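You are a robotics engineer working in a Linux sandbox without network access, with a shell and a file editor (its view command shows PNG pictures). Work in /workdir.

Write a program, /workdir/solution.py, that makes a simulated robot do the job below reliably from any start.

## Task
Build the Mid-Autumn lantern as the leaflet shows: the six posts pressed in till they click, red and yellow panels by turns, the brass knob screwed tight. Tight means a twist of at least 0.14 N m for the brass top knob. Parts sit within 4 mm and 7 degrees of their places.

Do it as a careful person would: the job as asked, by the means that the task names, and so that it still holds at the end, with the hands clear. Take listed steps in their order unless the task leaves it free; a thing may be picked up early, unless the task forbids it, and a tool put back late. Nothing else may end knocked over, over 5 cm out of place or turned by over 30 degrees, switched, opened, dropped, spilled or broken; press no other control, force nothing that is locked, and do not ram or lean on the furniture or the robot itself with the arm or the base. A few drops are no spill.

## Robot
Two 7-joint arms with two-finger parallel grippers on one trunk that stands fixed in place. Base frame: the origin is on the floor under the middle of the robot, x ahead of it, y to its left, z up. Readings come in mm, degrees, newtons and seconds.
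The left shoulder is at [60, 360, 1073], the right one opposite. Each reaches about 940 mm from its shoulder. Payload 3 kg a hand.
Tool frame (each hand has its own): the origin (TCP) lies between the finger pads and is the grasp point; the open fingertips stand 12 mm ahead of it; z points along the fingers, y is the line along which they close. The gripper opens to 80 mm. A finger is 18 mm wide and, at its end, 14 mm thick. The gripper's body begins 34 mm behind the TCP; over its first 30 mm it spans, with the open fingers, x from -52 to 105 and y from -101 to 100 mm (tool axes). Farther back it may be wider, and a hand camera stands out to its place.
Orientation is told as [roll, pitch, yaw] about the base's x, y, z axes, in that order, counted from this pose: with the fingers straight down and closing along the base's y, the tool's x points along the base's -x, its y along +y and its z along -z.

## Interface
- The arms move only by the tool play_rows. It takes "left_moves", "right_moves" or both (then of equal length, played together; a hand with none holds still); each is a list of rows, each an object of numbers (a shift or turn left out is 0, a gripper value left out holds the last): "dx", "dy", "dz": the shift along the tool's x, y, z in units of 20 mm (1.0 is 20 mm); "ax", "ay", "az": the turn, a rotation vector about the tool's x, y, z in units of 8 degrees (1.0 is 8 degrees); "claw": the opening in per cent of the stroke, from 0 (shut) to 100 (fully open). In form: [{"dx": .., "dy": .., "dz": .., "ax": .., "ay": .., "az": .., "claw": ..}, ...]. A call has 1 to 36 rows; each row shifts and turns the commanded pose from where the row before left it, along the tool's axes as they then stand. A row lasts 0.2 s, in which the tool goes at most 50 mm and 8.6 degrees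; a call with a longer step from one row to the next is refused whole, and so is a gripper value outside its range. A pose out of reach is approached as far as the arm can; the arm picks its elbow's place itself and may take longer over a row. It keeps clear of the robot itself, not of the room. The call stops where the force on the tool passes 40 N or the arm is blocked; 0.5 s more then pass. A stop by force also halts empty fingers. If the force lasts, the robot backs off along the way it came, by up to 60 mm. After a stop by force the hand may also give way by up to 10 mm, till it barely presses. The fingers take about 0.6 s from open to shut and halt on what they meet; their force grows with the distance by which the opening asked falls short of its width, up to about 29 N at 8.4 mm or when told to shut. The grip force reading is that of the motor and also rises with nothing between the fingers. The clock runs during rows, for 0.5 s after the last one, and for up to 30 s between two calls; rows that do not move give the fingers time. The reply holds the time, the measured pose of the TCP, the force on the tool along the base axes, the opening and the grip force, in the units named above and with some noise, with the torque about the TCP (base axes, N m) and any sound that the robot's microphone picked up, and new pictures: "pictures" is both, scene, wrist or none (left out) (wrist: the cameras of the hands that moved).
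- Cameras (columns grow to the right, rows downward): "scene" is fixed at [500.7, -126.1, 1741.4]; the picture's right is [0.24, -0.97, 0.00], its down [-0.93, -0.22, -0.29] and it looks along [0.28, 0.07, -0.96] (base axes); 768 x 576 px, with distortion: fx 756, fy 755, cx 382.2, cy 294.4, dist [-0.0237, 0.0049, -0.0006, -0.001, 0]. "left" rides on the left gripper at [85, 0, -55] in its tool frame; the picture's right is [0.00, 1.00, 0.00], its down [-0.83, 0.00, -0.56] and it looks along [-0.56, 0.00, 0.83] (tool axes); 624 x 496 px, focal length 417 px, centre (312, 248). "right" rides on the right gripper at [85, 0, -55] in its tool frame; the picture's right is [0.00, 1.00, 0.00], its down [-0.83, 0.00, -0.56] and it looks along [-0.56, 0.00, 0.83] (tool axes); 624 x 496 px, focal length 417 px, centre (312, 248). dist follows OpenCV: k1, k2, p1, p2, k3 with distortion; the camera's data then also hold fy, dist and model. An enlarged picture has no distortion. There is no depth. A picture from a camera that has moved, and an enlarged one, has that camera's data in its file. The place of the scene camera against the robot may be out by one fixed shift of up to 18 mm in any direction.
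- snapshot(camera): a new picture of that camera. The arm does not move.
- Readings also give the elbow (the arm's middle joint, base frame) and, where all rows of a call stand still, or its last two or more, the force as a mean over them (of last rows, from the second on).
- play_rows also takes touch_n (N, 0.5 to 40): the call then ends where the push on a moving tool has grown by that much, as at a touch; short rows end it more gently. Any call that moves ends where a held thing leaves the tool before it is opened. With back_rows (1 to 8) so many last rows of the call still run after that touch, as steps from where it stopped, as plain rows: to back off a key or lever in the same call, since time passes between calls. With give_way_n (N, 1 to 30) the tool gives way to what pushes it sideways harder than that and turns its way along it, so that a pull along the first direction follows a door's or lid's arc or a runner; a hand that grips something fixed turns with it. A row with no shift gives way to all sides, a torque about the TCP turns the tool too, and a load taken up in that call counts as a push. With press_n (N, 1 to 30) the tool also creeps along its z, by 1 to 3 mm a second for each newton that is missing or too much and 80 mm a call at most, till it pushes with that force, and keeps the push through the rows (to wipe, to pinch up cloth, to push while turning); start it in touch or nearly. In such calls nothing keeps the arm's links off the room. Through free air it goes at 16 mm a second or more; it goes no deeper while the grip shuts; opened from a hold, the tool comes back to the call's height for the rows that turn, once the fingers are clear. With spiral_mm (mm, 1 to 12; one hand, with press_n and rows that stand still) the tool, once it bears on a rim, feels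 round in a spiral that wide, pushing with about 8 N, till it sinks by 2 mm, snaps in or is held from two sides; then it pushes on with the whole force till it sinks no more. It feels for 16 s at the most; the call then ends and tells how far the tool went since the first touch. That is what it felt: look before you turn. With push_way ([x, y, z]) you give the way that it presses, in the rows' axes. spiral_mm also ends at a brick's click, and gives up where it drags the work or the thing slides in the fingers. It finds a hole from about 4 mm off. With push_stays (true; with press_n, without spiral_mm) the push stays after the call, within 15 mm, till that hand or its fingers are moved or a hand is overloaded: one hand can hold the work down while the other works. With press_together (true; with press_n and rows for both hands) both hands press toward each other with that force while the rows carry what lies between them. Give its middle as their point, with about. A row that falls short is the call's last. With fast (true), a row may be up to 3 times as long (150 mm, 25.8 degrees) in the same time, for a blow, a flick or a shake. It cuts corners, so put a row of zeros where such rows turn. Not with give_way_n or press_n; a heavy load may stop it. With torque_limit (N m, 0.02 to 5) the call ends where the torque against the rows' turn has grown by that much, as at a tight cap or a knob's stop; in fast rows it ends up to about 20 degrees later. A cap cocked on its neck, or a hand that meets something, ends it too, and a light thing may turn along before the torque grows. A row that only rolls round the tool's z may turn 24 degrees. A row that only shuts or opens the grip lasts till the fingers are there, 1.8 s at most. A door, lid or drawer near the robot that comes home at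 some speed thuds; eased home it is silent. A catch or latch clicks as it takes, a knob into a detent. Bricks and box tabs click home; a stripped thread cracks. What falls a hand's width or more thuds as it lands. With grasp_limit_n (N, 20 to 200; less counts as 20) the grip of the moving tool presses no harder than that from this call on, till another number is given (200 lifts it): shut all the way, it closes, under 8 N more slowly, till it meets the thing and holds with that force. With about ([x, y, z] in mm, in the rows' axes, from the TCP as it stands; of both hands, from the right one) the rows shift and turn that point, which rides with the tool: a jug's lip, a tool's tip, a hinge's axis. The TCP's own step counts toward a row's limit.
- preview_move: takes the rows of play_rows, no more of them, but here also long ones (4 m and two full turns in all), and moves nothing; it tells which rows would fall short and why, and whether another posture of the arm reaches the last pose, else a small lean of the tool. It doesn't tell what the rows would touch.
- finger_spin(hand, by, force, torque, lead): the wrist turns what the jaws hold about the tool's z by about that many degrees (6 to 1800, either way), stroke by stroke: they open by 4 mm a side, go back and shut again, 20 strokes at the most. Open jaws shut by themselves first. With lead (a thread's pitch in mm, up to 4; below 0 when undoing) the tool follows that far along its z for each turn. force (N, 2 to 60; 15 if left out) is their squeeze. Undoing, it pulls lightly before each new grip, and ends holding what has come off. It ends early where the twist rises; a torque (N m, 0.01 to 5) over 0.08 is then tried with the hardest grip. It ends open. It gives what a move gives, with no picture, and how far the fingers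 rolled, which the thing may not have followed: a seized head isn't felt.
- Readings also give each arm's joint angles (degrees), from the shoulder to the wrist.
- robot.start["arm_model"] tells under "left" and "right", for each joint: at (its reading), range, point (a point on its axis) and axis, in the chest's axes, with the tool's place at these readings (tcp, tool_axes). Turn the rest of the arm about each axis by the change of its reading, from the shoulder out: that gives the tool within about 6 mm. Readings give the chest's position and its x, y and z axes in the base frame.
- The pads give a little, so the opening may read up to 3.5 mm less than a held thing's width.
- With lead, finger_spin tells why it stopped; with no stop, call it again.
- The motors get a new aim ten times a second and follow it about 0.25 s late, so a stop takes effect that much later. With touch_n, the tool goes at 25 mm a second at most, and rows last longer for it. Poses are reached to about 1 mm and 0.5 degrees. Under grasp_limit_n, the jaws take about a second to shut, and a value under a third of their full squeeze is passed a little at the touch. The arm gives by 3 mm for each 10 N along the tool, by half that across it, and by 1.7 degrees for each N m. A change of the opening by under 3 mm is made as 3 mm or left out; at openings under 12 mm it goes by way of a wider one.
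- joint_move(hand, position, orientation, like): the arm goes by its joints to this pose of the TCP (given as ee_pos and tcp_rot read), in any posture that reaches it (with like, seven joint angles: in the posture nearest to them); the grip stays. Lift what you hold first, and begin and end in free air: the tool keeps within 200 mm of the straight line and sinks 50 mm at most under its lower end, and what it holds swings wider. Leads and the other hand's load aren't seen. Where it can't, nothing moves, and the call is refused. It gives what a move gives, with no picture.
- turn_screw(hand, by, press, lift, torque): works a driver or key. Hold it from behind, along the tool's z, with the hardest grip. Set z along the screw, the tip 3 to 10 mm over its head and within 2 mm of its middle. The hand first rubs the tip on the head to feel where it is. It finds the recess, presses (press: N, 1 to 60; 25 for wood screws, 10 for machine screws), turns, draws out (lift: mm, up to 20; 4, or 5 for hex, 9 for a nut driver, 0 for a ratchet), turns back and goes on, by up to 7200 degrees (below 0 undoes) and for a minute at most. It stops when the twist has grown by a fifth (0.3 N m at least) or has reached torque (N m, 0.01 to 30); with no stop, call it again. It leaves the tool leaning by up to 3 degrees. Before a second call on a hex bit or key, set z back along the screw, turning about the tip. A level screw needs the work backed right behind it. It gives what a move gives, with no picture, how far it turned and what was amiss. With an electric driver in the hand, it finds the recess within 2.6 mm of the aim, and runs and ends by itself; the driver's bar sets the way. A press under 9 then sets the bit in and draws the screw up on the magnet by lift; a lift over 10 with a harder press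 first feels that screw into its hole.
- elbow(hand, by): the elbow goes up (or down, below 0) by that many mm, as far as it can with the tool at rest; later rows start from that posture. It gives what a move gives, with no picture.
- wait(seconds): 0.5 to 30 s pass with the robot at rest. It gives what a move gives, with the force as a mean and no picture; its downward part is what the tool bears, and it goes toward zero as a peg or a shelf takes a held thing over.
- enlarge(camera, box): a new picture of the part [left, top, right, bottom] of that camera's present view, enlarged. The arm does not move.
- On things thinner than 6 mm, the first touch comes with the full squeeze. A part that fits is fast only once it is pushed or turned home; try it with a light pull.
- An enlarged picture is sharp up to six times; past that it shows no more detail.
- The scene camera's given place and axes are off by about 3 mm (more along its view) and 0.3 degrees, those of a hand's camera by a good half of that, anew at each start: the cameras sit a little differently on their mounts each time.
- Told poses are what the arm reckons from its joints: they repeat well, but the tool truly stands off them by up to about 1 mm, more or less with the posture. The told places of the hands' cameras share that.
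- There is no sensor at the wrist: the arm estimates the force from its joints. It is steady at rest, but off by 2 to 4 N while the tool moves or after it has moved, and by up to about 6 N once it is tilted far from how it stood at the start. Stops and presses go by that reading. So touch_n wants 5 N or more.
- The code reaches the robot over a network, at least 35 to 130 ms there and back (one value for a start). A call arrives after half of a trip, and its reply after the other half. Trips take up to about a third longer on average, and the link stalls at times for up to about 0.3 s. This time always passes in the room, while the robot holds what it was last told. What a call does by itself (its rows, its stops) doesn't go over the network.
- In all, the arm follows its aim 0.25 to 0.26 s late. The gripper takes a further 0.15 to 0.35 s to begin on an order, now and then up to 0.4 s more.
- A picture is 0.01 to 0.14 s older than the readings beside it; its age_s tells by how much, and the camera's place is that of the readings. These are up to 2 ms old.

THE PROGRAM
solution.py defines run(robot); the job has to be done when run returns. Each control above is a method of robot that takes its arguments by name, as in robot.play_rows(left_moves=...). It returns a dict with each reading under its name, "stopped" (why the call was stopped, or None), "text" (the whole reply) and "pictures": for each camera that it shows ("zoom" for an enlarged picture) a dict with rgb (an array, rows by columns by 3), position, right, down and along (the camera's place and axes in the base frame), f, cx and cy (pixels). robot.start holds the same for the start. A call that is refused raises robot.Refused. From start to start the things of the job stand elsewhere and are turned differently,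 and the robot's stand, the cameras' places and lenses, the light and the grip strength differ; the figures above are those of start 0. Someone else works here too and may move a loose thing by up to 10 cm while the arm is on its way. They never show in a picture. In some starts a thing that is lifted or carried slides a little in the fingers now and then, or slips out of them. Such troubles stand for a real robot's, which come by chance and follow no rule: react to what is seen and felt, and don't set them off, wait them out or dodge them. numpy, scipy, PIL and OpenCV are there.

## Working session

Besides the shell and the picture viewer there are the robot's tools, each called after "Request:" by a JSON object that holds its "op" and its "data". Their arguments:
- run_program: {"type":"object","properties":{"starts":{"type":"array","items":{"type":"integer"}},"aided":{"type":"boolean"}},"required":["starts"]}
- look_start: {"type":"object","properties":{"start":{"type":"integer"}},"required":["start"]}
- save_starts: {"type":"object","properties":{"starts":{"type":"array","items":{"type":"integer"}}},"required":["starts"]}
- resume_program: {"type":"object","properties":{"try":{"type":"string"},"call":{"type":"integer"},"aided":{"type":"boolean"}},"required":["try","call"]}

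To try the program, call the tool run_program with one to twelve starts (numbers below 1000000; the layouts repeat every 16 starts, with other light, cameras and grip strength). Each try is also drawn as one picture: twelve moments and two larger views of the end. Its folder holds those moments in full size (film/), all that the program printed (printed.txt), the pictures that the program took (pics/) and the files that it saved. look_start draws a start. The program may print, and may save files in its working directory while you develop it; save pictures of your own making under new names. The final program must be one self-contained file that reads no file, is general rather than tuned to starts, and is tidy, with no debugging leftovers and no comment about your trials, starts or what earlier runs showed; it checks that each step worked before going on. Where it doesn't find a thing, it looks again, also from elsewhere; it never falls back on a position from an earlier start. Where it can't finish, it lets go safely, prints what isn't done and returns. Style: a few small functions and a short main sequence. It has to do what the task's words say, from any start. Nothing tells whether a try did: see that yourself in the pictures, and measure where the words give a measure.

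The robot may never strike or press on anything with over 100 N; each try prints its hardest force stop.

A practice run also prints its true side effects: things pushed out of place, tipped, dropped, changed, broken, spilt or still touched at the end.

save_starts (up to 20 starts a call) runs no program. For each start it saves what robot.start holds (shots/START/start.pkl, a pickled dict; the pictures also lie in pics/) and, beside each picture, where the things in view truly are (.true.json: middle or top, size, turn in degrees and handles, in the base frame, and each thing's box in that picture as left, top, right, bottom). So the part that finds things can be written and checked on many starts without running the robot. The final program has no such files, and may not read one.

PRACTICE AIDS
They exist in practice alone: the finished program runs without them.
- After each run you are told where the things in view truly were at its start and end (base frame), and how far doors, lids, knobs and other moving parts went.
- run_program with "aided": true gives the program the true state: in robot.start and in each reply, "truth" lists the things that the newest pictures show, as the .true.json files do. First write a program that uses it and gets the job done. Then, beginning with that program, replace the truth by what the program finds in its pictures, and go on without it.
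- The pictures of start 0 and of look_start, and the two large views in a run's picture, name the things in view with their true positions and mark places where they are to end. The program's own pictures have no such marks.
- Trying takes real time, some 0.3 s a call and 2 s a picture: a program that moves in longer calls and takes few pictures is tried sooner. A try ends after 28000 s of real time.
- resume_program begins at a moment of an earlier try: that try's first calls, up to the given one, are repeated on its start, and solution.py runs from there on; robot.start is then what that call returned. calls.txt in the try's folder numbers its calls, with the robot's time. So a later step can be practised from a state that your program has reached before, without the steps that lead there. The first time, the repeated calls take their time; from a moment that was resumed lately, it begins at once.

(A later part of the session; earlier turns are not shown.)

```bash
cd /workdir && cat src/d_*.py src/e_*.py
```

```text
# ---------------------------------------------------------------- the hands

CLEAR = 945.0  # nothing in the workplace is as tall as this


def hand_boxes(opening):
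    """The hand as boxes (low corner, high corner) in the tool frame; the finger pads come first."""
    gap = opening / 2
    fingers = [((-9, gap, -7), (9, gap + 14, 12)), ((-10, gap + 1, -20), (10, gap + 20, -7)),
               ((-11, gap + 1, -34), (11, gap + 26, -20))]
    mirrored = [((a[0], -b[1], a[2]), (b[0], -a[1], b[2])) for a, b in fingers]
    return np.array(fingers + mirrored + [
        ((-20, -101, -107), (20, 101, -34)), ((-52, -15, -88), (-20, 15, -45)),
        ((72, -15, -80), (100, 15, -46)), ((20, -15, -92), (90, 15, -70)),
        ((-44, -44, -260), (44, 44, -107))], float)


class Hand:
    def __init__(self, robot, side):
        self.robot, self.side, self.state = robot, side, robot.start
        self.sign = 1 if side == "left" else -1
        self.shoulder = np.array([60.0, 360.0 * self.sign, 1073.0])
        self.white, self.mount, self.heard = None, np.zeros(6), ""
        self.resync()

    def read(self, name):
        return self.state[f"{self.side}_{name}"]

    def measured(self):
        return tool([*self.read("ee_pos"), *self.read("tcp_rot")[::-1]])

    def mid_yaw(self, point):
        """The yaw at which the last joint is in the middle of its range."""
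        return heading(point - self.shoulder) - 45 * self.sign

    def pose_of(self, matrix, near=None):
        """The pose with the yaw nearest to the given, or else the present one."""
        near = self.pose[3] if near is None else near
        yaw = near + wrap(heading(matrix[:3, 1]) - 90 - near)
        pitch = np.degrees(np.arctan2(-matrix[:3, 2] @ polar(1, yaw), -matrix[2, 2]))
        return np.r_[matrix[:3, 3], yaw, pitch]

    def ease(self, pose):
        """Roughly how far (mm) a pose lies within the arm's reach."""
        axis = tool(pose)[:3, 2]
        wrist = pose[:3] - 207 * axis - self.shoulder
        along = wrist @ axis
        stretch = np.hypot(along, norm(wrist - along * axis) - 88)
        twist = abs(pose[3] - self.mid_yaw(pose[:3])) - 1.3 * min(abs(pose[4]), 30)
        bend = 1.1 * np.degrees(np.arcsin(axis[:2] @ unit(wrist[:2]))) - 0.1 * norm(wrist[:2]) - 0.12 * wrist[2]
        return min(705 - stretch, 3 * (150 - twist), 3 * (13 - bend))

    def rows(self, poses, pace, turn=7):
        rows, aim, last = [], self.aim, self.pose
        for goal in poses:
            change = np.subtract(goal, last)
            count = np.ceil(max(norm(change[:3]) / pace, norm(change[3:]) / turn))
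            for pose in np.linspace(last, goal, int(count) + 1)[1:]:
                step, aim = inv(aim) @ tool(pose), tool(pose)
                values = np.r_[step[:3, 3] / 20, Rotation.from_matrix(step[:3, :3]).as_rotvec(degrees=True) / 8]
                rows.append(dict(zip(("dx", "dy", "dz", "ax", "ay", "az"), values.tolist())))
            last = goal
        return rows

    def reaches(self, pose, hang):
        reply = self.robot.preview_move(**{self.side + "_moves": self.rows(self.route(pose, hang), 150, 30) + [{}]})
        return "fall short" not in reply["text"]

    def play(self, rows, **options):
        for first in range(0, len(rows), 36):
            self.state = self.robot.play_rows(**{self.side + "_moves": rows[first:first + 36]}, **options)
            self.heard += str(self.state.get("heard", ""))
            if self.state["stopped"]:
                break
        return self.state["stopped"]

    def resync(self):
        """Takes the measured pose as the aim; the joints tell which whole turn its yaw is in."""
        *_, fifth, sixth, last = self.read("joint angles")
        self.aim = self.measured()
        self.pose = self.pose_of(self.aim, self.mid_yaw(self.aim[:3, 3])
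                                 + self.sign * (last + 45 + fifth * np.cos(np.radians(sixth))))

    def slide(self, *poses, pace=40, **options):
        """Moves through the poses in straight lines. Gives the reason if it was stopped."""
        start, goal = self.pose, np.array(poses[-1], float)
        stopped = self.play(self.rows(poses, pace) + [{}] * 2, **options)
        if stopped:
            way = goal[:3] - start[:3]
            share = (self.measured()[:3, 3] - start[:3]) @ way / max(way @ way, 1e-6)
            goal = start + (goal - start) * np.clip(share, 0, 1)
        self.pose, self.aim = goal, tool(goal)
        off = inv(self.aim) @ self.measured() - np.eye(4)
        if norm(off[:, 3]) > 2.0 or abs(off[:3, :3]).max() > 0.011:
            self.resync()
        return stopped

    def push(self, depth):
        """Aims so much lower, whether or not the tool can follow."""
        goal = raised(self.pose, -depth)
        if self.play(self.rows([goal], 3) + [{}] * 2):
            self.resync()
            raise Trouble(f"the {self.side} hand pushed too hard")
        self.pose, self.aim = goal, tool(goal)

    def relax(self):
        self.push(self.pose[2] - self.measured()[2, 3])

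    def roll(self, angle, pace=24):
        """Turns the upright tool about its own axis, clockwise from above."""
        count = int(np.ceil(abs(angle) / pace))
        if self.play([{"az": angle / count / 8} for _ in range(count)] + [{}] * 2):
            self.resync()
            raise Trouble(f"the {self.side} hand was stopped while turning")
        self.aim = self.aim @ place(yaw=angle)
        self.pose = self.pose_of(self.aim, self.pose[3] - angle)

    def lower(self, pose, pace=5):
        """Goes down to the pose by feel; a touch counts if it comes twice. Gives how far short it stopped."""
        for _ in range(2):
            if not self.slide(pose, pace=pace, touch_n=6):
                break
        return self.measured()[2, 3] - pose[2]

    def move(self, *poses, **options):
        """Moves through free air, and makes sure that the last pose is reached."""
        for path in (poses, poses[-1:], poses[-1:]):
            stopped = self.slide(*path, **options)
            gap = norm(self.pose - poses[-1])
            if stopped or gap > 10:
                raise Trouble(f"the {self.side} arm did not get there: {stopped or 'out of reach'}")
            if gap == 0:
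                break

    def route(self, pose, hang):
        """The way over the top of everything; a long turn is made upright and well within reach."""
        start, end = at_height(self.pose, CLEAR + hang), at_height(pose, CLEAR + hang)
        swing = abs(end[3] - start[3]) > 70 and max(abs(start[4]), abs(end[4])) > 20
        if not swing and min(map(self.ease, np.linspace(start, end, 9))) >= min(self.ease(start), self.ease(end), 10) - 1:
            return start, end, pose
        return start, self.relaxed(start), self.relaxed(end), end, pose

    def relaxed(self, pose):
        out, middle = pose[:2] - self.shoulder[:2], self.mid_yaw(pose[:3])
        return np.r_[pose[:2] + unit(out) * min(0, 700 - norm(out)), pose[2], np.clip(pose[3], middle - 135, middle + 135), 0]

    def travel(self, pose, hang=10):
        self.move(*self.route(np.array(pose, float), hang))

    def resting(self):
        return self.pose[1] * self.sign > 440 and self.pose[0] < 490

    def contorted(self):
        first, _, third, *_ = np.abs(self.read("joint angles"))
        return max(first, third) > 85

    def rest(self):
        """Goes aside, and straightens the arm out if it has wound itself up."""
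        pose = [480, 450 * self.sign, 1080, 0, 0]
        self.travel(pose)
        if self.contorted():
            self.state = self.robot.joint_move(hand=self.side, position=pose[:3], orientation=[0, 0, 0],
                                               like=[0, -20, 0, 140, 0, 60, 0])
            self.resync()

    def fingers(self):
        """Points all over the fingers."""
        boxes = hand_boxes(self.read("gripper_width"))[:6]
        return apply(self.measured(), np.vstack([grid(*np.linspace(low, high, 5).T) for low, high in boxes]))

    def grip(self, *openings):
        self.play([row for opening in openings for row in ({"claw": opening / 0.8}, {}, {})])
        return self.read("gripper_width")

    def snapshot(self):
        picture = self.robot.snapshot(camera=self.side)["pictures"][self.side]
        if self.white is None:
            self.white = table_colour(picture)
        self.lens = picture["f"], np.array([picture["cx"], picture["cy"]]), np.array(picture["rgb"].shape[1::-1])
        return View(picture, self.white, self.mount)

    def close_up(self, points, margin=12):
        """An enlarged picture that holds the points."""
        f, centre, size = self.lens
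        local = apply(inv(self.measured() @ CAMERA), points)
        pixels = centre + f * local[:, :2] / local[:, 2:]
        half = max((np.ptp(pixels, axis=0) / 2 + margin * f / local[:, 2].mean()) / size) * size
        half = np.clip(half, size / 12, size / 2)
        middle = np.clip((pixels.min(0) + pixels.max(0)) / 2, half, size - half)
        box = np.r_[middle - half, middle + half].round().astype(int).tolist()
        return View(self.robot.enlarge(camera=self.side, box=box)["pictures"]["zoom"], self.white, self.mount)


CAMERA = place(85, 0, -55, pitch=-34.2) @ place(yaw=90)


def at_height(pose, least):
    return np.r_[pose[:2], max(pose[2], least), pose[3:]]


def raised(pose, by):
    return pose + np.array([0, 0, by, 0, 0])


def watching(point, distance, yaw, pitch):
    """The pose from which the hand's camera looks straight at a point."""
    return np.r_[point - apply(tool([0, 0, 0, yaw, pitch]) @ CAMERA, (0, 0, distance)), yaw, pitch]



# ---------------------------------------------------------------- the workplace

WHOLE_TABLE = (545, 870), (-540, 500)
ON_TABLE = 5, 5, 0, 0, 0, 3  # how far a thing may be off, along and about its x, y, z
IN_HAND = {"candle": (1.5, 1, 1.5, 0.5, 1, 0.5), "drum": (1.5, 1, 1.5, 0, 0, 0), "post": (1.5, 1, 3, 0.5, 3, 0.5),
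           "panel": (1.5, 1, 3, 0.5, 5, 0.5), "frame": (1.5, 1, 2, 0.5, 4, 0.5), "roof": (1.5, 1, 2, 0.5, 1, 0.5),
           "knob": (1.5, 1, 3, 0, 0, 0)}
SLIPS = {"post": [(7, 0), (14, 0), (21, 0)], "panel": [(5, -3), (10, -6)], "knob": [(6, 0)]}  # slide and swing
SEEN = 0.3  # a thing is there if this share of its edges agrees


def kind(name):
    return name.rstrip("0123456789 ")


class Bench:
    """The hands, and each thing with its place on what carries it: the table, a hand or another thing."""

    def __init__(self, robot):
        self.left, self.right = self.hands = Hand(robot, "left"), Hand(robot, "right")
        self.things, self.lost, self.fence = {}, {}, NOWHERE
        self.surveys, self.holds_tried, self.last_pick = 0, [], None

    def origin(self, carrier):
        if carrier is None:
            return np.eye(4)
        return getattr(self, carrier).measured() if carrier in ("left", "right") else self.where(carrier)

    def where(self, name):
        carrier, at = self.things[name]
        return self.origin(carrier) @ at

    def note(self, name, at, carrier=None):
        self.things[name] = carrier, inv(self.origin(carrier)) @ at

    def lose(self, name):
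        self.lost[name] = self.where(name)
        del self.things[name]

    def carried_by(self, carrier):
        return [name for name in self.things if self.things[name][0] == carrier]

    def cloud(self, *without):
        """Points all over the things, but for the named ones and what they carry."""
        names = [name for name, (carrier, _) in self.things.items() if name not in without and carrier not in without]
        return np.vstack([self.fence] + [apply(self.where(name), BULK[kind(name)]) for name in names])

    def use(self, hand):
        """Gets the other hand out of the way, and this one into a good posture."""
        other = self.left if hand is self.right else self.right
        if not other.resting():
            other.rest()
        if hand.contorted() and not self.carried_by(hand.side):
            hand.rest()
        return hand

    def overview(self, hand, y):
        self.use(hand).travel([600, y, 1085, 0, 10])
        hand.grip(80)
        return hand.snapshot()

    def survey(self):
        """Pictures of the whole workplace, from other points each time."""
        aside = (0, 35, -35)[self.surveys % 3]
        self.surveys += 1
        return [self.overview(hand, y + aside) for hand, y in
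                ((self.right, -330), (self.right, -90), (self.left, 50), (self.left, 290))]


def unhidden(model, at, eye, cloud):
    """The edges that no point of the cloud hides from the eye."""
    sight, cloud = apply(at, model[:, :3]) - eye, cloud - eye
    along = unit(sight) @ cloud.T
    hides = ((cloud ** 2).sum(1) - along ** 2 < 10) & (along < norm(sight, axis=1)[:, None] - 8)
    return model[~hides.any(1)]


def measure(bench, hand, name):
    """Fits a thing in a close-up from where the hand stands, and notes its place if the fit is good.

    Gives the share of its edges that agree, or None if too few of them can be seen from there.
    """
    carrier, at = bench.things[name][0], bench.where(name)
    held = carrier == hand.side
    model = EDGES.get("held " * held + kind(name), EDGES[kind(name)])
    view = hand.close_up(apply(at, model[:, :3]), 9 + 6 * held + model[:, 6].max())
    others = np.vstack([apply(bench.where(other), BULK[kind(other)]) for other in bench.things if other != name] + [hand.fingers()])
    pivot = place(*apply(inv(at), hand.measured()[:3, 3]) * held)
    best, agree = at, None
    for slide, swing in [(0, 0)] + SLIPS.get(kind(name), []) * held:
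        guess, edges_seen = at @ pivot @ place(z=-slide, pitch=swing), turned(model, inv(pivot))
        edges_seen = unhidden(edges_seen, guess, view.eye, others)
        edges_seen = edges_seen[outline(view, edges_seen, guess)[2] > 0]
        if len(edges_seen) >= 15 and (agree or 0) < 0.8:
            guess = shifted(view, edges_seen, guess, 5 if held else 9)
            found, share = fit([view], edges_seen, guess, IN_HAND[kind(name)] if held else ON_TABLE, 3)
            if agree is None or share > agree + 0.06:
                best, agree = found @ inv(pivot), share
    print("   measured", name, agree and round(agree, 2), (inv(at) @ best)[:3, 3])
    if agree and agree > (0.6 if held else 0.4):
        bench.note(name, best, carrier)
    return agree


def confirm(bench, hand, name, least=SEEN):
    agree = measure(bench, hand, name)
    if agree is not None and agree < least:
        raise Trouble(f"the {kind(name)} is not where it should be")


def find(bench, views, name, area):
    at, score = search(views, name, area, taken=bench.cloud())
    print(name, at[:2, 3], score)
    if score < 0.7:
        raise Trouble(f"the {name} is not to be seen")
    bench.note(name, at)


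def find_all(bench):
    views, bench.things = bench.survey(), {}
    find(bench, views, "base", WHOLE_TABLE)
    bench.things["rod"] = "base", place()
    middle = bench.where("base")[1, 3]
    zone = WHOLE_TABLE[0], (middle - 430, middle + 480)  # other work goes on to either side
    for name in ("frame", "roof", "post rack", "panel rack", "drum", "candle"):
        find(bench, views, name, zone)
    bench.note("lying knob", max((search([view], "knob", zone) for view in views), key=lambda found: found[1])[0])
    faces = [apply(bench.where("panel rack"), grid(range(-14, 15, 4), y, range(100, 118, 4))) for y in PANEL_SEATS]
    redness = [np.nanmean([view.colour("red", face) for view in views]) for face in faces]
    for i, seat in enumerate(np.argsort(redness)[::-1]):  # panels 0 to 2 are the red ones
        bench.things[f"panel {i}"] = "panel rack", place(0, PANEL_SEATS[seat], 12)
        bench.things[f"post {i}"] = "post rack", place(0, POST_SEATS[i], 12)
    cloud = bench.cloud()
    back, right, left = cloud[:, 0].max() + 12, min(cloud[:, 1].min() - 30, middle - 430), max(cloud[:, 1].max() + 30, middle + 450)
    bench.fence = np.vstack([grid(back, np.arange(right, left, 12), np.arange(TABLE, 1000, 12)),
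                             grid(np.arange(TABLE_EDGE, back, 12), (right, left), np.arange(TABLE, TABLE + 90, 12))])


def fit_mount(views, name, at, mount):
    """Fits a thing and the camera's mounting together, beginning with the shift that makes the views agree."""
    rough = [search([view], name, around(at, 25), heading(at[:, 0]))[0] for view in views]
    at = place(*np.mean(rough, 0)[:3, 3], heading(rough[0][:, 0]))
    mount[:2] += np.mean([view.axes[:2] @ (at - seen)[:3, 3] for view, seen in zip(views, rough)], 0)
    return fit(views, EDGES[name], at, (3, 3, 0.5, 0, 0, 3), 4, mount)


def calibrate(bench, hand, name):
    """Finds how the camera sits on the hand, from pictures of a thing taken all round."""
    at, views, mount = bench.where(name), [], hand.mount.copy()
    outward = heading(at[:3, 3] - bench.use(hand).shoulder)
    for turn, pitch, distance, aside in ((10, 0, 380, 125), (10, 0, 380, -125), (-160, 30, 360, 125), (-160, 30, 360, -125)):
        yaw = outward + turn * hand.sign
        hand.travel(watching(at[:3, 3] + polar(aside, yaw + 90), distance, yaw, pitch))
        views.append(hand.close_up(apply(at, ring(85, 15))))
    at, agree = fit_mount(views, name, at, mount)
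    print(hand.side, "mount", mount.round(2), agree, at[:3, 3].round(2), heading(at[:, 0]))
    if agree < 0.62:
        raise Trouble(f"the {name} is not where it should be")
    hand.mount = mount
    bench.note(name, at)


def around(at, reach):
    return [(max(c - reach, low), min(c + reach, high)) for c, (low, high) in zip(at[:2, 3], WHOLE_TABLE)]


def knob_name(bench):
    return "knob" if "knob" in bench.things else "lying knob"


def look_down(bench, point):
    """Brings a camera straight over a point, and gives its hand."""
    hand = bench.use(bench.left if point[1] > -120 else bench.right)
    hand.travel(watching(point, 340, heading(point - hand.shoulder) - 180 * hand.sign, 34))
    return hand


def find_knob(bench):
    """Looks straight down on the knob to see if it stands or which way it points."""
    at = place(*bench.where(knob_name(bench))[:2, 3], TABLE)
    view = look_down(bench, at[:3, 3]).close_up(apply(at, ring(40, 11)))
    found = {name: search([view], form, around(at, 25))
             for name, form in (("knob", "standing knob"), ("lying knob", "lying knob"))}
    name = max(found, key=lambda name: found[name][1])
    at, score = found[name]
    print(name, at[:2, 3], heading(at[:, 0]), [f[1] for f in found.values()])
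    if score < 0.9:
        raise Trouble("the knob is not where it was")
    del bench.things[knob_name(bench)]
    bench.note(name, at)
```

```bash
cd /workdir && cat src/f_*.py src/g_*.py src/h_*.py src/z_*.py
```

```text
# ---------------------------------------------------------------- picking up and putting down

class Hold(namedtuple("Hold", "x z yaw pitch width spare")):
    """The pose of a hand on a thing, the width between the pads, and how much wider they open."""

    @property
    def matrix(self):
        return tool((self.x, 0, self.z, self.yaw, self.pitch))

    @property
    def hang(self):
        """How far the thing hangs below the hand on the way; the base is never lifted high."""
        return self.z if self.z < 150 else 0


# name: (turn after which it looks the same, holds). A lean lets the hand pass the rod, or reach farther.
HOLDS = {
    "candle": (15, [Hold(0, 79, 0, pitch, 16, 20) for pitch in (45, 55)]),
    "drum": (15, [Hold(0, 84, 0, pitch, 15, 20) for pitch in (45, 55)]),
    "base": (360, [Hold(0, 190, yaw, pitch, 4.7, 25) for pitch in (20, -20, 35, -35) for yaw in range(0, 360, 20)]),
    "post": (15, [Hold(0, 111, 0, pitch, 12, 14) for pitch in (0, 12, -12, 22, -22, 30, -30)]),
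    "panel": (180, [Hold(9.5, 117.5, 0, 30, 3.2, 8), Hold(12, 117.5, 0, 25, 3.2, 8)]),
    "frame": (60, [Hold(34, 13.5, 0, 0, 6.2, 14)]),
    "roof": (15, [Hold(0, 43 + abs(pitch) / 10, 0, pitch, 25, 20) for pitch in (0, 12, -12, 22, -22)]),
    "knob": (15, [Hold(0, 16, 0, 0, 21, 16)]),
    "lying knob": (360, [Hold(0, 14.5 + abs(pitch) / 10, yaw + skew, pitch, 21 + abs(skew) / 5, 14)
                         for yaw in (0, 180) for skew in (0, 15, -15, 30, -30) for pitch in (0, 20, -20, 40, -40)]),
}
Plan = namedtuple("Plan", "hand hold start end")


def clearance(pose, opening, cloud):
    """The least distance from the hand to the points and to the table."""
    boxes = hand_boxes(opening)
    local = apply(inv(tool(pose)), cloud[np.hypot(*(cloud[:, :2] - pose[:2]).T) < 220])[:, None]
    outside = np.maximum(boxes[:, 0] - local, local - boxes[:, 1])
    gaps = norm(np.maximum(outside, 0), axis=2) + np.minimum(outside.max(2), 0)
    up = tool(pose)[2, :3]
    lowest = pose[2] + np.minimum(boxes[6:, 0] * up, boxes[6:, 1] * up).sum(1).min()
    return min(gaps.min(initial=99), lowest - TABLE)


def ways(hand, hold, places, cloud):
    """The poses, with their merit, in which the hand has this hold on a thing at these places; the best first."""
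    found = []
    for at in places:
        pose = hand.pose_of(at @ hold.matrix, hand.mid_yaw(at[:3, 3]))
        ease = min(hand.ease(pose), hand.ease(at_height(pose, CLEAR + hold.hang)))
        if ease > 0:
            found.append((min(clearance(pose, hold.width + hold.spare, cloud), ease / 2, 10) + min(ease, 120) / 100, pose))
    return sorted([way for way in found if way[0] > 1.5], key=lambda way: -way[0])


def plan(bench, name, goals, holds=None):
    """Chooses a hand, its hold, and its poses where the thing is and at one of the goals."""
    period, usual = HOLDS[kind(name)]
    turns = [place(yaw=turn) for turn in range(0, 360, period)]
    cloud, options = bench.cloud(name), []
    for hand, hold in itertools.product(bench.hands, holds or usual):
        starts = ways(hand, hold, [bench.where(name) @ turn for turn in turns], cloud)
        ends = ways(hand, hold, [goal @ turn for goal in goals for turn in turns], cloud) if starts else []
        if ends:
            cost = abs(hold.pitch) / 10 + hold.width / 2 + 1.5 * hand.resting() + 5 * (not hand.mount.any())
            merit = min(starts[0][0], ends[0][0]) - cost - 1.5 * bench.holds_tried.count(hold)
            options.append((merit, hand, hold, starts, ends))
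    for merit, hand, hold, *both in sorted(options, key=lambda option: -option[0])[:12]:
        poses = [next((pose for _, pose in found[:4] if bench.use(hand).reaches(pose, hold.hang)), None) for found in both]
        if all(pose is not None for pose in poses):
            print("plan", name, hand.side, tuple(hold), [round(f[0][0], 1) for f in both], *poses)
            bench.holds_tried.append(hold)
            return Plan(hand, hold, *poses)
    raise NoWay("there is no way to carry it")


def check_grip(hand, hold):
    if not hold.width * 0.5 - 1.5 < hand.read("gripper_width") < hold.width + 4:
        raise Trouble("it is not between the fingers")


def pick(bench, name, route):
    """Looks at the thing from above, and grips it."""
    hand, hold, pose, _ = route
    bench.use(hand).travel(at_height(pose, CLEAR + 10))
    bench.note(name, tool(pose) @ inv(hold.matrix), bench.things[name][0])
    if kind(name) in EDGES and name != "base":  # the hand leans too far to see that one
        confirm(bench, hand, name)
        pose = hand.pose_of(bench.where(name) @ hold.matrix)
    hand.grip(hold.width + hold.spare)
    hand.move(raised(pose, 32))
    if hand.lower(pose, 25) > 2.5:
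        raise Trouble("the fingers met something on the way down")
    off = apply(inv(hand.measured()), pose[:3])
    print("picked", name, hand.grip(0), off)
    check_grip(hand, hold)
    bench.last_pick = route._replace(start=pose), bench.things[name][0]
    bench.things[name] = hand.side, place(off[0], 0, off[2]) @ inv(hold.matrix)


def let_go(bench, name, route, at, carrier=None):
    width = route.hand.read("gripper_width")
    route.hand.grip(width + 3.4, width + route.hold.spare)  # the first gap is too narrow to topple in
    bench.note(name, at, carrier)
    route.hand.move(at_height(route.hand.pose, CLEAR + 10))


def set_down(bench, name, route, carrier=None):
    hand, hold, _, end = route
    check_grip(hand, hold)
    if hand.lower(raised(end, -0.5)) > 15:
        raise Trouble("it met something on the way down")
    let_go(bench, name, route, tool(end) @ inv(hold.matrix), carrier)


def carry(bench, name, route):
    """Takes a thing to another place on the table."""
    pick(bench, name, route)
    route.hand.travel(raised(route.end, 20), route.hold.hang + 20)
    set_down(bench, name, route)


def free_spots(cloud, room, wish):
    """Places along the table's front that are so far from all the points, the nearest to the wish first."""
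    spots = grid(np.arange(wish[0], 800, 10), np.arange(-500, 450, 10), TABLE)
    spots = spots[KDTree(cloud[:, :2]).query(spots[:, :2])[0] > room]
    if not len(spots):
        raise NoWay("there is no free place")
    return spots[np.argsort(norm((spots[:, :2] - wish) * (4, 1), axis=1))]


# ---------------------------------------------------------------- making ready

FLIP = Hold(4, 16.5, 0, 46, 21, 14)


def lay_aside(bench, name, room, wish, keep_clear=NOWHERE):
    """Takes a thing to a free place near the wished one."""
    spots = free_spots(np.vstack([bench.cloud(name), keep_clear]), room, wish)[:16:4]
    if "knob" in name:
        find_knob(bench)
        name = knob_name(bench)
    carry(bench, name, plan(bench, name, [place(*spot, yaw) for spot in spots for yaw in (90, 120, 240, 270)]))


def low_way(start, site, cloud):
    """The bent line along which the base keeps farthest from the points."""
    rim = apply(start, np.linspace(ring(83, 0, 6), ring(83, 0, 6, 60), 8).reshape(-1, 3)) - start[:3, 3]
    bends = grid(range(-90, 91, 15), range(-90, 91, 15), 0)
    middles = (start[:3, 3] + site) / 2 + bends
    lines = np.hstack([np.linspace(start[:3, 3], middles, 12, axis=1), np.linspace(middles, site, 12, axis=1)])
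    gaps = KDTree(cloud[:, :2]).query((lines[:, :, None] + rim)[..., :2])[0].min(2)
    best = np.argmin(np.exp(-gaps / 4).sum(1) + norm(bends, axis=1) / 1000)
    print("way", lines[best, 11], site, gaps[best].round())
    return lines[best]


def clear_site(bench):
    """Chooses where to build, within easy reach, and clears that place and the way to it."""
    cloud = bench.cloud("base", "frame", knob_name(bench))
    site = free_spots(cloud, 103, (635, -100))[0]
    line = low_way(bench.where("base"), site, cloud)
    keep_clear = np.vstack([line, (line[:, None] + ring(90, 0, 40)).reshape(-1, 3)])
    if norm(line - bench.where("frame")[:3, 3], axis=1).min() < 180:
        lay_aside(bench, "frame", 90, (630, site[1] + 180), keep_clear)
    if norm(site - bench.where(knob_name(bench))[:3, 3]) < 250:
        aside = 45, (610, site[1] + 300), keep_clear
        try:
            lay_aside(bench, knob_name(bench), *aside)
        except NoWay:  # then one hand passes it to the other
            lay_aside(bench, knob_name(bench), 45, site[:2])
            lay_aside(bench, knob_name(bench), *aside)
    return line


def bring_base_near(bench):
    """Carries the base by its rod, just above the table, and turns it so that all its slots can be reached."""
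    line = clear_site(bench)
    site, yaw = line[-1], heading(bench.where("base")[:, 0])
    turn = wrap(heading(site - bench.right.shoulder) + 15 - yaw, 60)
    hand, hold, _, end = route = plan(bench, "base", [place(*site, yaw + turn)])
    pick(bench, "base", route)
    start = raised(hand.pose, 15)
    hand.move(start, *(start + np.r_[spot - line[0], 0, 0] for spot in (line[11], site)), raised(end, 15), pace=20)
    set_down(bench, "base", route)


def stand_knob(bench):
    """Takes the knob with the hand leaning one way, and sets it down with the hand leaning the other."""
    for _ in range(4):
        find_knob(bench)
        if "knob" in bench.things:
            return
        spot = bench.where("lying knob")[:3, 3]
        goals = [place(*spot + (0, 0, 3), yaw, 16) @ inv(LYING) for yaw in range(0, 360, 30)]
        try:
            carry(bench, "lying knob", plan(bench, "lying knob", goals, [FLIP]))
        except NoWay:
            lay_aside(bench, "lying knob", 140, (610, spot[1]))
    raise Trouble("the knob does not stand up")


# ---------------------------------------------------------------- the steps of the leaflet

# name: heights above its seat at which it first meets the lantern and at which it is let go,
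# and how far short of that it may stop
ENTRIES = {"candle": (187, 25, 3), "drum": (167, 5, 3), "post": (12, 0, 6), "panel": (12, -0.7, 4),
           "frame": (67, 0, 3), "roof": (54, 0, 4), "knob": (12, 6.4, 8)}
NUDGES = (0, 0), (0, 0), (0.9, 0), (-0.9, 0), (0, 0.7), (0, -0.7)


def steer(bench, hand, name, goal, entry):
    """Brings the held thing just over its entry, steering by the measured pose. Gives the pose for the goal."""
    grasp = bench.things[name][1]
    pose = hand.pose_of(goal @ inv(grasp))
    pose[:3] += (goal - tool(pose) @ grasp)[:3, 3]
    hand.move(np.r_[pose[:2], hand.pose[2], pose[3:]])
    for height in (18, 12, 7, 2.5):
        if hand.lower(raised(pose, entry + height), 25 if height == 18 else 3) > 3:
            break
        error = (goal - bench.where(name))[:2, 3]
        pose[:2] += error * (1 if height == 18 else 0.7)
    print("   steered", error @ goal[:2, :2])
    return pose


def seat_part(bench, name, route, carrier, seat, finish):
    """Lines the held thing up with its seat by eye and lowers it there by feel."""
    hand, hold, _, end = route
    entry, release, slack = ENTRIES[kind(name)]
    hand.heard = ""
    for nudge in NUDGES:
        hand.move(at_height(end, max(890, end[2] - hold.z - release + entry + 30) + hold.z))
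        check_grip(hand, hold)
        confirm(bench, hand, name, 0.6)
        confirm(bench, hand, carrier)
        pose = raised(steer(bench, hand, name, bench.where(carrier) @ seat @ place(*nudge), entry), release)
        short = hand.lower(raised(pose, max(entry - 8 - release, 0)), 3)
        if short < 2:
            short = hand.lower(pose, 5 if entry < 100 else 12)
        else:
            short = hand.measured()[2, 3] - pose[2]
        print("   short", short, hand.read("wrist_force"))
        if short < slack and finish(hand, pose):
            return
    raise Trouble("it does not go into its place")


def put_on(bench, name, seat, carrier, finish):
    """Takes a part and sets it at its seat on the carrier. Gives the hand that did it."""
    release = ENTRIES[kind(name)][1]
    hand, hold, _, end = route = plan(bench, name, [bench.where(carrier) @ seat @ place(z=release)])
    seat = inv(bench.where(carrier)) @ tool(raised(end, -release)) @ inv(hold.matrix)
    pick(bench, name, route)
    hand.move(raised(hand.pose, 25), pace=15)
    hand.travel(at_height(end, CLEAR + hold.hang), hold.hang)
    seat_part(bench, name, route, carrier, seat, finish)
    let_go(bench, name, route, bench.where(carrier) @ seat, carrier)
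    return hand


def check_again(bench, name):
    """Looks from elsewhere if a part sits on the lantern."""
    hand = look_down(bench, bench.where(name)[:3, 3] + (0, 60, 30))
    if (measure(bench, hand, name) or 0) < SEEN:
        bench.lose(name)
        raise Trouble("it has not stayed in its place")
    return hand


def install(bench, name, seat, finish=lambda hand, pose: True):
    """Puts a part on the base, and looks if it has stayed there."""
    if bench.things[name][0] == "base":
        check_again(bench, name)
    else:
        hand = put_on(bench, name, seat, "base", finish)
        measure(bench, hand, "base")
        confirm(bench, hand, name)


def press_home(hand, _):
    """Presses harder and harder till the post clicks."""
    depth = 0
    while "snap" not in hand.heard and depth < 32 and hand.read("wrist_force")[2] < 31:
        step = 4 if depth else 8
        hand.push(step)
        depth += step
    print("   pressed", depth, hand.read("wrist_force"), hand.heard)
    hand.relax()
    if "snap" not in hand.heard:
        raise Trouble("it did not click")
    return True


def start_thread(hand, pose):
    """Pushes the knob over the rod's tip, turns it back, and then forward into the thread."""
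    hand.push(4)
    short = hand.measured()[2, 3] - pose[2]
    hand.relax()
    print("   over the tip", short)
    if short < 2.5:
        hand.roll(hand.pose[3] - hand.mid_yaw(hand.pose[:3]) - 120)
        hand.push(2)
        hand.roll(240)
        hand.relax()
    return short < 2.5


def stroke(hand, start, sweep):
    """Turns the knob, in the end pressing on it so that the lantern stays. Gives the twist (N m) reached."""
    hand.roll(hand.pose[3] - hand.mid_yaw(hand.pose[:3]) - start)
    if hand.grip(0) < 17:
        raise Trouble("the knob is not between the fingers")
    hand.roll(sweep)
    hand.push(4)
    hand.roll(24, pace=8)
    twist = hand.read("wrist_torque")[2]
    hand.grip(36)
    twist -= hand.read("wrist_torque")[2]
    hand.push(-4)
    print("   stroke", start, sweep, round(twist, 2), hand.read("ee_pos"), hand.heard)
    return twist


def screw_tight(bench, hand):
    """Runs the knob down by long strokes; short ones, gripping it crosswise by turns, make it tight."""
    top = apply(bench.where("rod"), (0, 0, 209))
    pose = np.r_[top, hand.mid_yaw(top) + wrap(hand.pose[3] - hand.mid_yaw(top)), 0]
    hand.travel(at_height(pose, CLEAR + 20))
    hand.grip(36)
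    if hand.lower(pose, 25) > 3:
        raise Trouble("the fingers met something on the way down")
    twists = [0]
    for count in range(40):
        long = max(twists[-2:]) < 0.08
        twists.append(stroke(hand, 120, 216) if long else stroke(hand, 90 * (count % 2) - 45, 0))
        if sum(twist >= 0.17 for twist in twists[-6:]) >= 3:
            return
    raise Trouble("the knob does not get tight")


def fit_knob(bench):
    if bench.things[knob_name(bench)][0] == "rod":
        hand = check_again(bench, "knob")
    else:
        stand_knob(bench)
        hand = put_on(bench, "knob", place(z=192), "rod", start_thread)
    screw_tight(bench, hand)


# ---------------------------------------------------------------- when something has gone wrong

def free_hand(bench, hand):
    """Puts back what the hand still holds, or notes that it is lost, and lifts the hand clear."""
    hand.resync()
    for name in bench.carried_by(hand.side):
        route, carrier = bench.last_pick
        if hand.read("gripper_width") < 1.5:
            bench.lose(name) if name != "base" else bench.note(name, place(*hand.pose[:2], TABLE, heading(bench.where(name)[:, 0])))
        elif name == "base":
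            set_down(bench, name, route._replace(end=np.r_[hand.pose[:2], route.start[2], hand.pose[3:]]))
        else:
            hand.travel(raised(route.start, 45), route.hold.hang + 20)
            hand.lower(route.start)
            let_go(bench, name, route, tool(route.start) @ inv(route.hold.matrix), carrier)
    if hand.pose[2] < CLEAR + 20:
        hand.grip(min(hand.read("gripper_width") + 4, 80))
        hand.move(at_height(hand.pose, CLEAR + 20))


def look_again(bench):
    """Notes the loose things that have been moved, and finds those that were lost."""
    views = bench.survey()
    for name in bench.carried_by(None) + list(bench.lost):
        if kind(name) in ("post", "panel"):
            find_fallen(bench, name)
            continue
        form, last = "knob" if "knob" in name else name, bench.lost[name] if name in bench.lost else bench.where(name)
        at, score = search(views, form, around(last, 170), heading(last[:, 0]))
        still = likeness(views, MARKS[form][1], grid(*[range(-6, 7, 2)] * 3) + (*last[:2, 3], heading(last[:, 0]))).max()
        print("   again", name, round(still, 2), round(score, 2), at[:2, 3], round(norm((at - last)[:2, 3])))
        if score > 0.75 and (name in bench.lost or score > still + 0.12):
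            bench.lost.pop(name, None)
            bench.note(name, at)
    if bench.lost:
        raise Trouble(f"the {' and the '.join(bench.lost)} cannot be found")


def recover(bench):
    for hand in bench.hands:
        free_hand(bench, hand)
    if bench.things:
        look_again(bench)


# ---------------------------------------------------------------- the job

def steps(bench):
    yield find_all,
    yield calibrate, bench.left, "frame"
    yield install, "candle", place(z=17)
    yield install, "drum", place(z=37)
    yield bring_base_near,
    yield calibrate, bench.right, "base"
    for i, angle in enumerate(SIXTHS):
        yield install, f"post {i}", place(*polar(68, angle, 17)), press_home
    for i, angle in enumerate((30, 150, 270, 90, 210, 330)):
        yield install, f"panel {i}", place(*polar(58.9, angle, 17), angle + 90)
    yield install, "frame", place(z=137)
    yield install, "roof", place(z=150)
    yield fit_knob,
```

```bash
cd /workdir && cat dev/hooks.py dev/x10.py dev/x13.py dev/build.py dev/sub.py dev/load.py dev/pics.py; ls runs/035_start65 runs/032_start63 | head -60; du -sh runs; df -h . | tail -1; nproc
```

```text
import pickle, time
from PIL import Image
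np.set_printoptions(precision=2, suppress=True, linewidth=200, legacy='1.25')
class Spy:
    """dev only: numbers the calls, logs them, keeps the pictures"""
    def __init__(s, robot, first=0): s.r, s.start, s.Refused, s.n = robot, robot.start, robot.Refused, first; s.drop=None; s.log=open('log.txt','w'); globals()['SPY']=s
    def __getattr__(s, name):
        def call(**k):
            t=time.time(); cut=False
            if s.drop is not None and name=='play_rows':   # practice only: let the part fall at a chosen row
                key=next(a for a in k if 'moves' in a); rows=k[key]
                if len(rows)>8 and s.armed():
                    w=s.last[key[:-6]+'_gripper_width']; i=min(s.drop,len(rows)-1)
                    k[key]=[dict(x) for x in rows[:i+3]]+[{'claw':0},{},{}]; k[key][i]['claw']=(w+4)/.8; cut=True; s.drop=None
            r = getattr(s.r, name)(**k); s.n += 1
            if cut: r['stopped']='the held thing left the tool (practice drop)'
            h = 'left' if 'left_moves' in k or 'left' in (k.get('hand'), k.get('camera')) else 'right'
            opts = {a: b for a, b in k.items() if 'moves' not in a}
            if name in ('snapshot','enlarge'):
                for p in r['pictures'].values(): p['n']=s.n
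                line=str([a for a in r if a not in('pictures','text')])+str(r.get(h+'_ee_pos',''))
            elif name=='preview_move': line=r['text'][:150].replace('\n',' ')
            else: line = f"t{r['time']} {r[h+'_ee_pos']} {r[h+'_tcp_rot']} F{r[h+'_wrist_force']} w{r[h+'_gripper_width']} g{r[h+'_gripper_force']} q{r[h+'_joint angles']} {(r['stopped'] or '')[:110]} {r.get('heard','')}"
            if r.get('truth') and name in ('snapshot','enlarge'):
                with open('truth.txt','a') as f: f.write(f"{s.n} {r['truth']}\n")
            s.log.write(f"{s.n} {h[0]} {name} {len(k.get(h+'_moves',[]))} {opts} {line} [{time.time()-t:.1f}s]\n"); s.log.flush(); s.last=r if 'time' in r else s.__dict__.get('last')
            return r
        return call
_View = View
class View(_View):
    def __init__(s, picture, white, mount):
        super().__init__(picture, white, mount); s.raw = picture['rgb']; s.n = picture.get('n',0)
        pickle.dump((dict(picture, rgb=cv2.imencode('.png',picture['rgb'])[1]), white, mount.copy()), open(f'v{s.n:04d}.pkl', 'wb'))
_fit = fit
def fit(views, model, at, *a, **k):
    out, agree = _fit(views, model, at, *a, **k)
    for v in views:
        im = v.raw.copy(); px, _, sc = outline(v, model, out)
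        for u in px[sc > 0]: cv2.circle(im, tuple(int(c) for c in np.clip(u,-99,9999) * 16), 20, (0, 255, 255), -1, cv2.LINE_AA, 4)
        cv2.putText(im, f'{v.n} {agree:.2f}', (5, 490), 0, 0.8, (255, 255, 255), 2)
        Image.fromarray(im).save(f'f{v.n:04d}.jpg', quality=88)
    SPY.log.write(f'   fit {[v.n for v in views]} {out[:3,3]} rpy{Rotation.from_matrix(out[:3,:3]).as_euler("xyz",degrees=True)} moved{out[:3,3]-at[:3,3]} agree {agree:.2f}\n')
    return out, agree
def dump(bench, name='bench'):
    d={k:v for k,v in bench.__dict__.items() if k not in('left','right','hands')}
    d['holds_tried']=[tuple(h) for h in d['holds_tried']]
    if d['last_pick']:
        r,c=d['last_pick']; d['last_pick']=(r.hand.side,tuple(r.hold),r.start,r.end),c
    pickle.dump(dict(n=SPY.n, bench=d, hands=[{k:v for k,v in h.__dict__.items() if k not in('robot','state')} for h in bench.hands]), open(name+'.pkl','wb'))
def restore(robot, d):
    bench = Bench(Spy(robot, d['n'])); bench.__dict__.update(d['bench'])
    for h, s in zip(bench.hands, d['hands']): h.__dict__.update(s)
    bench.holds_tried=[Hold(*h) for h in bench.holds_tried]
    if bench.last_pick:
        (side,hold,a,b),c=bench.last_pick; bench.last_pick=Plan(getattr(bench,side),Hold(*hold),a,b),c
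    return bench
def save(bench,i):
    try: dump(bench,f's{i}')
    except Exception as e: print('save failed',repr(e))
class Skip(Exception): pass
if 'find_fallen' not in globals():
  def find_fallen(bench,name):
    save(bench,f'lost{SPY.n}'); p=np.r_[bench.lost[name][:2,3],TABLE]; print('LOST',name,p,'call',SPY.n)
    for d in ((-70,-110,0),(50,-110,0),(50,110,0),(-70,110,0)):
        h=look_down(bench,p+d); h.grip(80); h.snapshot()
    del bench.lost[name]; raise Skip
def job(bench,first=0,last=99):
    import contextlib,sys,traceback
    t0=time.time(); out=sys.stdout
    def say(*a): print(*a); print(*a,file=out)
    with open('full.txt','w',buffering=1) as f, contextlib.redirect_stdout(f):
      try:
        for i,(step,*args) in enumerate(steps(bench)):
            if not first<=i<=last: continue
            label=' '.join([step.__name__]+[a for a in args if isinstance(a,str)][:1])
            print('==',i,label,'call',SPY.n,'t',max(h.state['time'] for h in bench.hands),'real',round(time.time()-t0)); bench.holds_tried=[]; save(bench,i)
            for attempt in range(6):
                try:
                    if attempt: recover(bench)
                    step(bench,*args); break
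                except Trouble as e: say('TROUBLE',label,str(e)[:100],'call',SPY.n); save(bench,f't{SPY.n}')
                except Skip: say('SKIP',label); break
            else: raise SystemExit('gave up')
        for h in bench.hands: free_hand(bench,h); h.rest()
        say('done')
      except SystemExit as e:
        say('STOP',e)
        for c in ('scene','left','right'): SPY.snapshot(camera=c)
      except Exception: say(traceback.format_exc()[-600:])
def run(robot): job(Bench(Spy(robot)))
def rel(robot):
    t={}
    for look in (lambda:robot.enlarge(camera='left',box=[260,330,364,412]),lambda:robot.snapshot(camera='left'),lambda:robot.snapshot(camera='scene')):
        if 'knob' not in t or 'base' not in t: t.update({t['name'][-4:]:t for t in look()['truth']})
    if 'knob' not in t or 'base' not in t: return np.nan,np.nan
    return wrap(t['knob']['yaw']-t['base']['yaw']),t['base']['yaw']
def run(robot):
    robot=Spy(robot,826); h=Hand(robot,'left'); D=[]
    T=lambda: h.read('wrist_torque')[2]
    def to(start): h.roll(h.pose[3]-h.mid_yaw(h.pose[:3])-start)
    def turn(angle,press=4,pace=8,start=None):
        if start is not None: to(start)
        h.grip(0)
        if press: h.push(press)
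        h.roll(angle,pace); a=T(); f=h.read('wrist_force')[2]; h.grip(36); b=T(); f-=h.read('wrist_force')[2]
        if press: h.push(-press)
        r=rel(robot); return f'{r[0]:.0f}/{r[1]:.0f}:{a-b:+.2f}F{f:.0f}'
    print('start',rel(robot))
    print('run down',*[turn(120,0,24,60) for _ in range(6)])
    for start in (0,70,-60,30):
        print('undo',turn(-24,4,8,start-40),turn(-12,0))
        to(start+10); to(start); h.push(4); base=[]
        for j in range(12): h.roll(4); base.append(T())
        h.push(-4); to(start+10); to(start); h.grip(0); h.push(4); row=[]
        for j in range(12):
            h.roll(4); r=rel(robot); row.append(f'{r[0]:.0f}/{r[1]:.0f}:{T()-base[j]:+.2f}')
        a=T(); h.grip(36); print(*row,f'open {a-T():+.2f}'); h.push(-4)
        print('undo',turn(-24,4,8,start))
    for press,angle,pace in ((0,24,8),(2,24,8),(4,24,8),(4,24,24),(6,24,24),(6,24,8),(8,24,24),(4,48,24)):
        print('undo',turn(-24,4,8,0),turn(-24,3,8,0))
        print('  ',press,angle,pace,*[turn(angle,press,pace,90*(i%2)-45) for i in range(5)])
# build.py [main file] : concatenates src/[a-y]_*.py (+ dev hooks and an experiment's main) into solution.py
import sys,glob
text=''.join(open(f).read() for f in sorted(glob.glob('/workdir/src/[a-y]_*.py')))
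for f in sys.argv[1:]: text+='\n'+open(f).read()
open('/workdir/solution.py','w').write(text); compile(text,'solution.py','exec'); print(text.count('\n'),'lines')
def sub(p,*pairs):
    p=p if '/' in p else __import__('glob').glob(f'/workdir/src/{p}*.py')[0]
    s=open(p).read()
    for a,b in pairs:
        assert s.count(a)==1,(p,s.count(a),a)
        s=s.replace(a,b)
    open(p,'w').write(s)
import glob,sys
sys.path.insert(0,'/workdir/dev')
from data import *
from PIL import Image
for f in sorted(glob.glob('/workdir/src/[a-y]_*.py')): exec(compile(open(f).read(),f,'exec'))
def dots(view,rgb,P,col=(0,255,255),r=1):
    for u in view.pixels(np.array(P,float)): cv2.circle(rgb,tuple(int(a) for a in np.clip(u,-99,9999)*16),int(r*16),col,-1,cv2.LINE_AA,4)
def sheet(ims,name,cols=3,sc=.8):
    ims=[cv2.resize(i,(int(624*sc),int(496*sc)),interpolation=cv2.INTER_AREA) for i in ims]
    while len(ims)%cols: ims.append(ims[0]*0)
    Image.fromarray(np.vstack([np.hstack(ims[i:i+cols]) for i in range(0,len(ims),cols)])).save(name)
def view(run,n,mount=None):
    p,w,m=pickle.load(open(glob.glob(f'/workdir/runs/{run}*/v{n:04d}.pkl')[0],'rb')); p['rgb']=cv2.imdecode(p['rgb'],1)
    v=View(p,w,m if mount is None else mount); v.raw=p['rgb']; return v
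def overlay(v,model,M):
    im=v.raw.copy(); px,n,s=outline(v,model,M)
    for u in px[s>0]: cv2.circle(im,tuple(int(a) for a in np.clip(u,-99,9999)*16),20,(0,255,255),-1,cv2.LINE_AA,4)
    return im
def rpy(M): return Rotation.from_matrix(M[:3,:3]).as_euler('xyz',degrees=True)
np.set_printoptions(precision=2, suppress=True, linewidth=200, legacy='1.25')
def surv_views(s):
    sv=survey(s); w={}
    out=[]
    for i,(h,p) in enumerate(sv):
        k=i//2; w.setdefault(k,table_colour(p)); v=View(p,w[k],np.zeros(6)); v.raw=p['rgb']; out.append(v)
    return out
class FakeRobot:
    start={f'{s}_{k}':v for s,y in(('left',450),('right',-450)) for k,v in(('ee_pos',[480,y,1080]),('tcp_rot',[0,0,0]),('gripper_width',80),('joint angles',[0]*7))}

import re
def handstate(run,n):
    last=None
    for l in open(glob.glob(f'/workdir/runs/{run}*/log.txt')[0]):
        m=re.match(r'(\d+) (\w) play_rows.* t[\d.]+ (\[.*?\]) (\[.*?\]).* w([\d.]+)',l)
        if m and int(m[1])<n: last=tool([*eval(m[3]),*eval(m[4])[::-1]]),float(m[5])
    return last
def fingers_at(H,w): return apply(H, np.vstack([grid(*np.linspace(low, high, 5).T) for low, high in hand_boxes(w)[:6]]))
exec(open('/workdir/dev/load.py').read())
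def f(run,n):
    g=glob.glob(f'runs/{run}/f{n:04d}.jpg')
    return np.array(Image.open(g[0])) if g else view(run,n).raw
a=sys.argv[3:]
sheet([f(x.split(':')[0].replace('_','_start'),int(x.split(':')[1])) for x in a],'tmp/m.png',int(sys.argv[1]),float(sys.argv[2]))
runs/032_start63:
calls.txt
f0016.jpg
f0018.jpg
f0020.jpg
f0022.jpg
f0027.jpg
f0036.jpg
f0037.jpg
f0047.jpg
f0048.jpg
f0052.jpg
f0060.jpg
f0061.jpg
f0071.jpg
f0072.jpg
film.png
full.txt
log.txt
printed.txt
s0.pkl
s1.pkl
s2.pkl
s3.pkl
s4.pkl
solution.py
st101.pkl
st118.pkl
st136.pkl
st154.pkl
st171.pkl
st82.pkl
truth.txt
v0004.pkl
v0007.pkl
v0011.pkl
v0014.pkl
v0016.pkl
v0018.pkl
v0020.pkl
v0022.pkl
v0027.pkl
v0036.pkl
v0037.pkl
v0047.pkl
v0048.pkl
v0052.pkl
v0060.pkl
v0061.pkl
v0071.pkl
v0072.pkl
v0074.pkl
v0088.pkl
v0091.pkl
v0095.pkl
v0098.pkl
v0101.pkl
v0105.pkl
v0108.pkl
v0112.pkl
1.4G	runs
/dev/vda        252G  2.9G   79G   4% /
2
```

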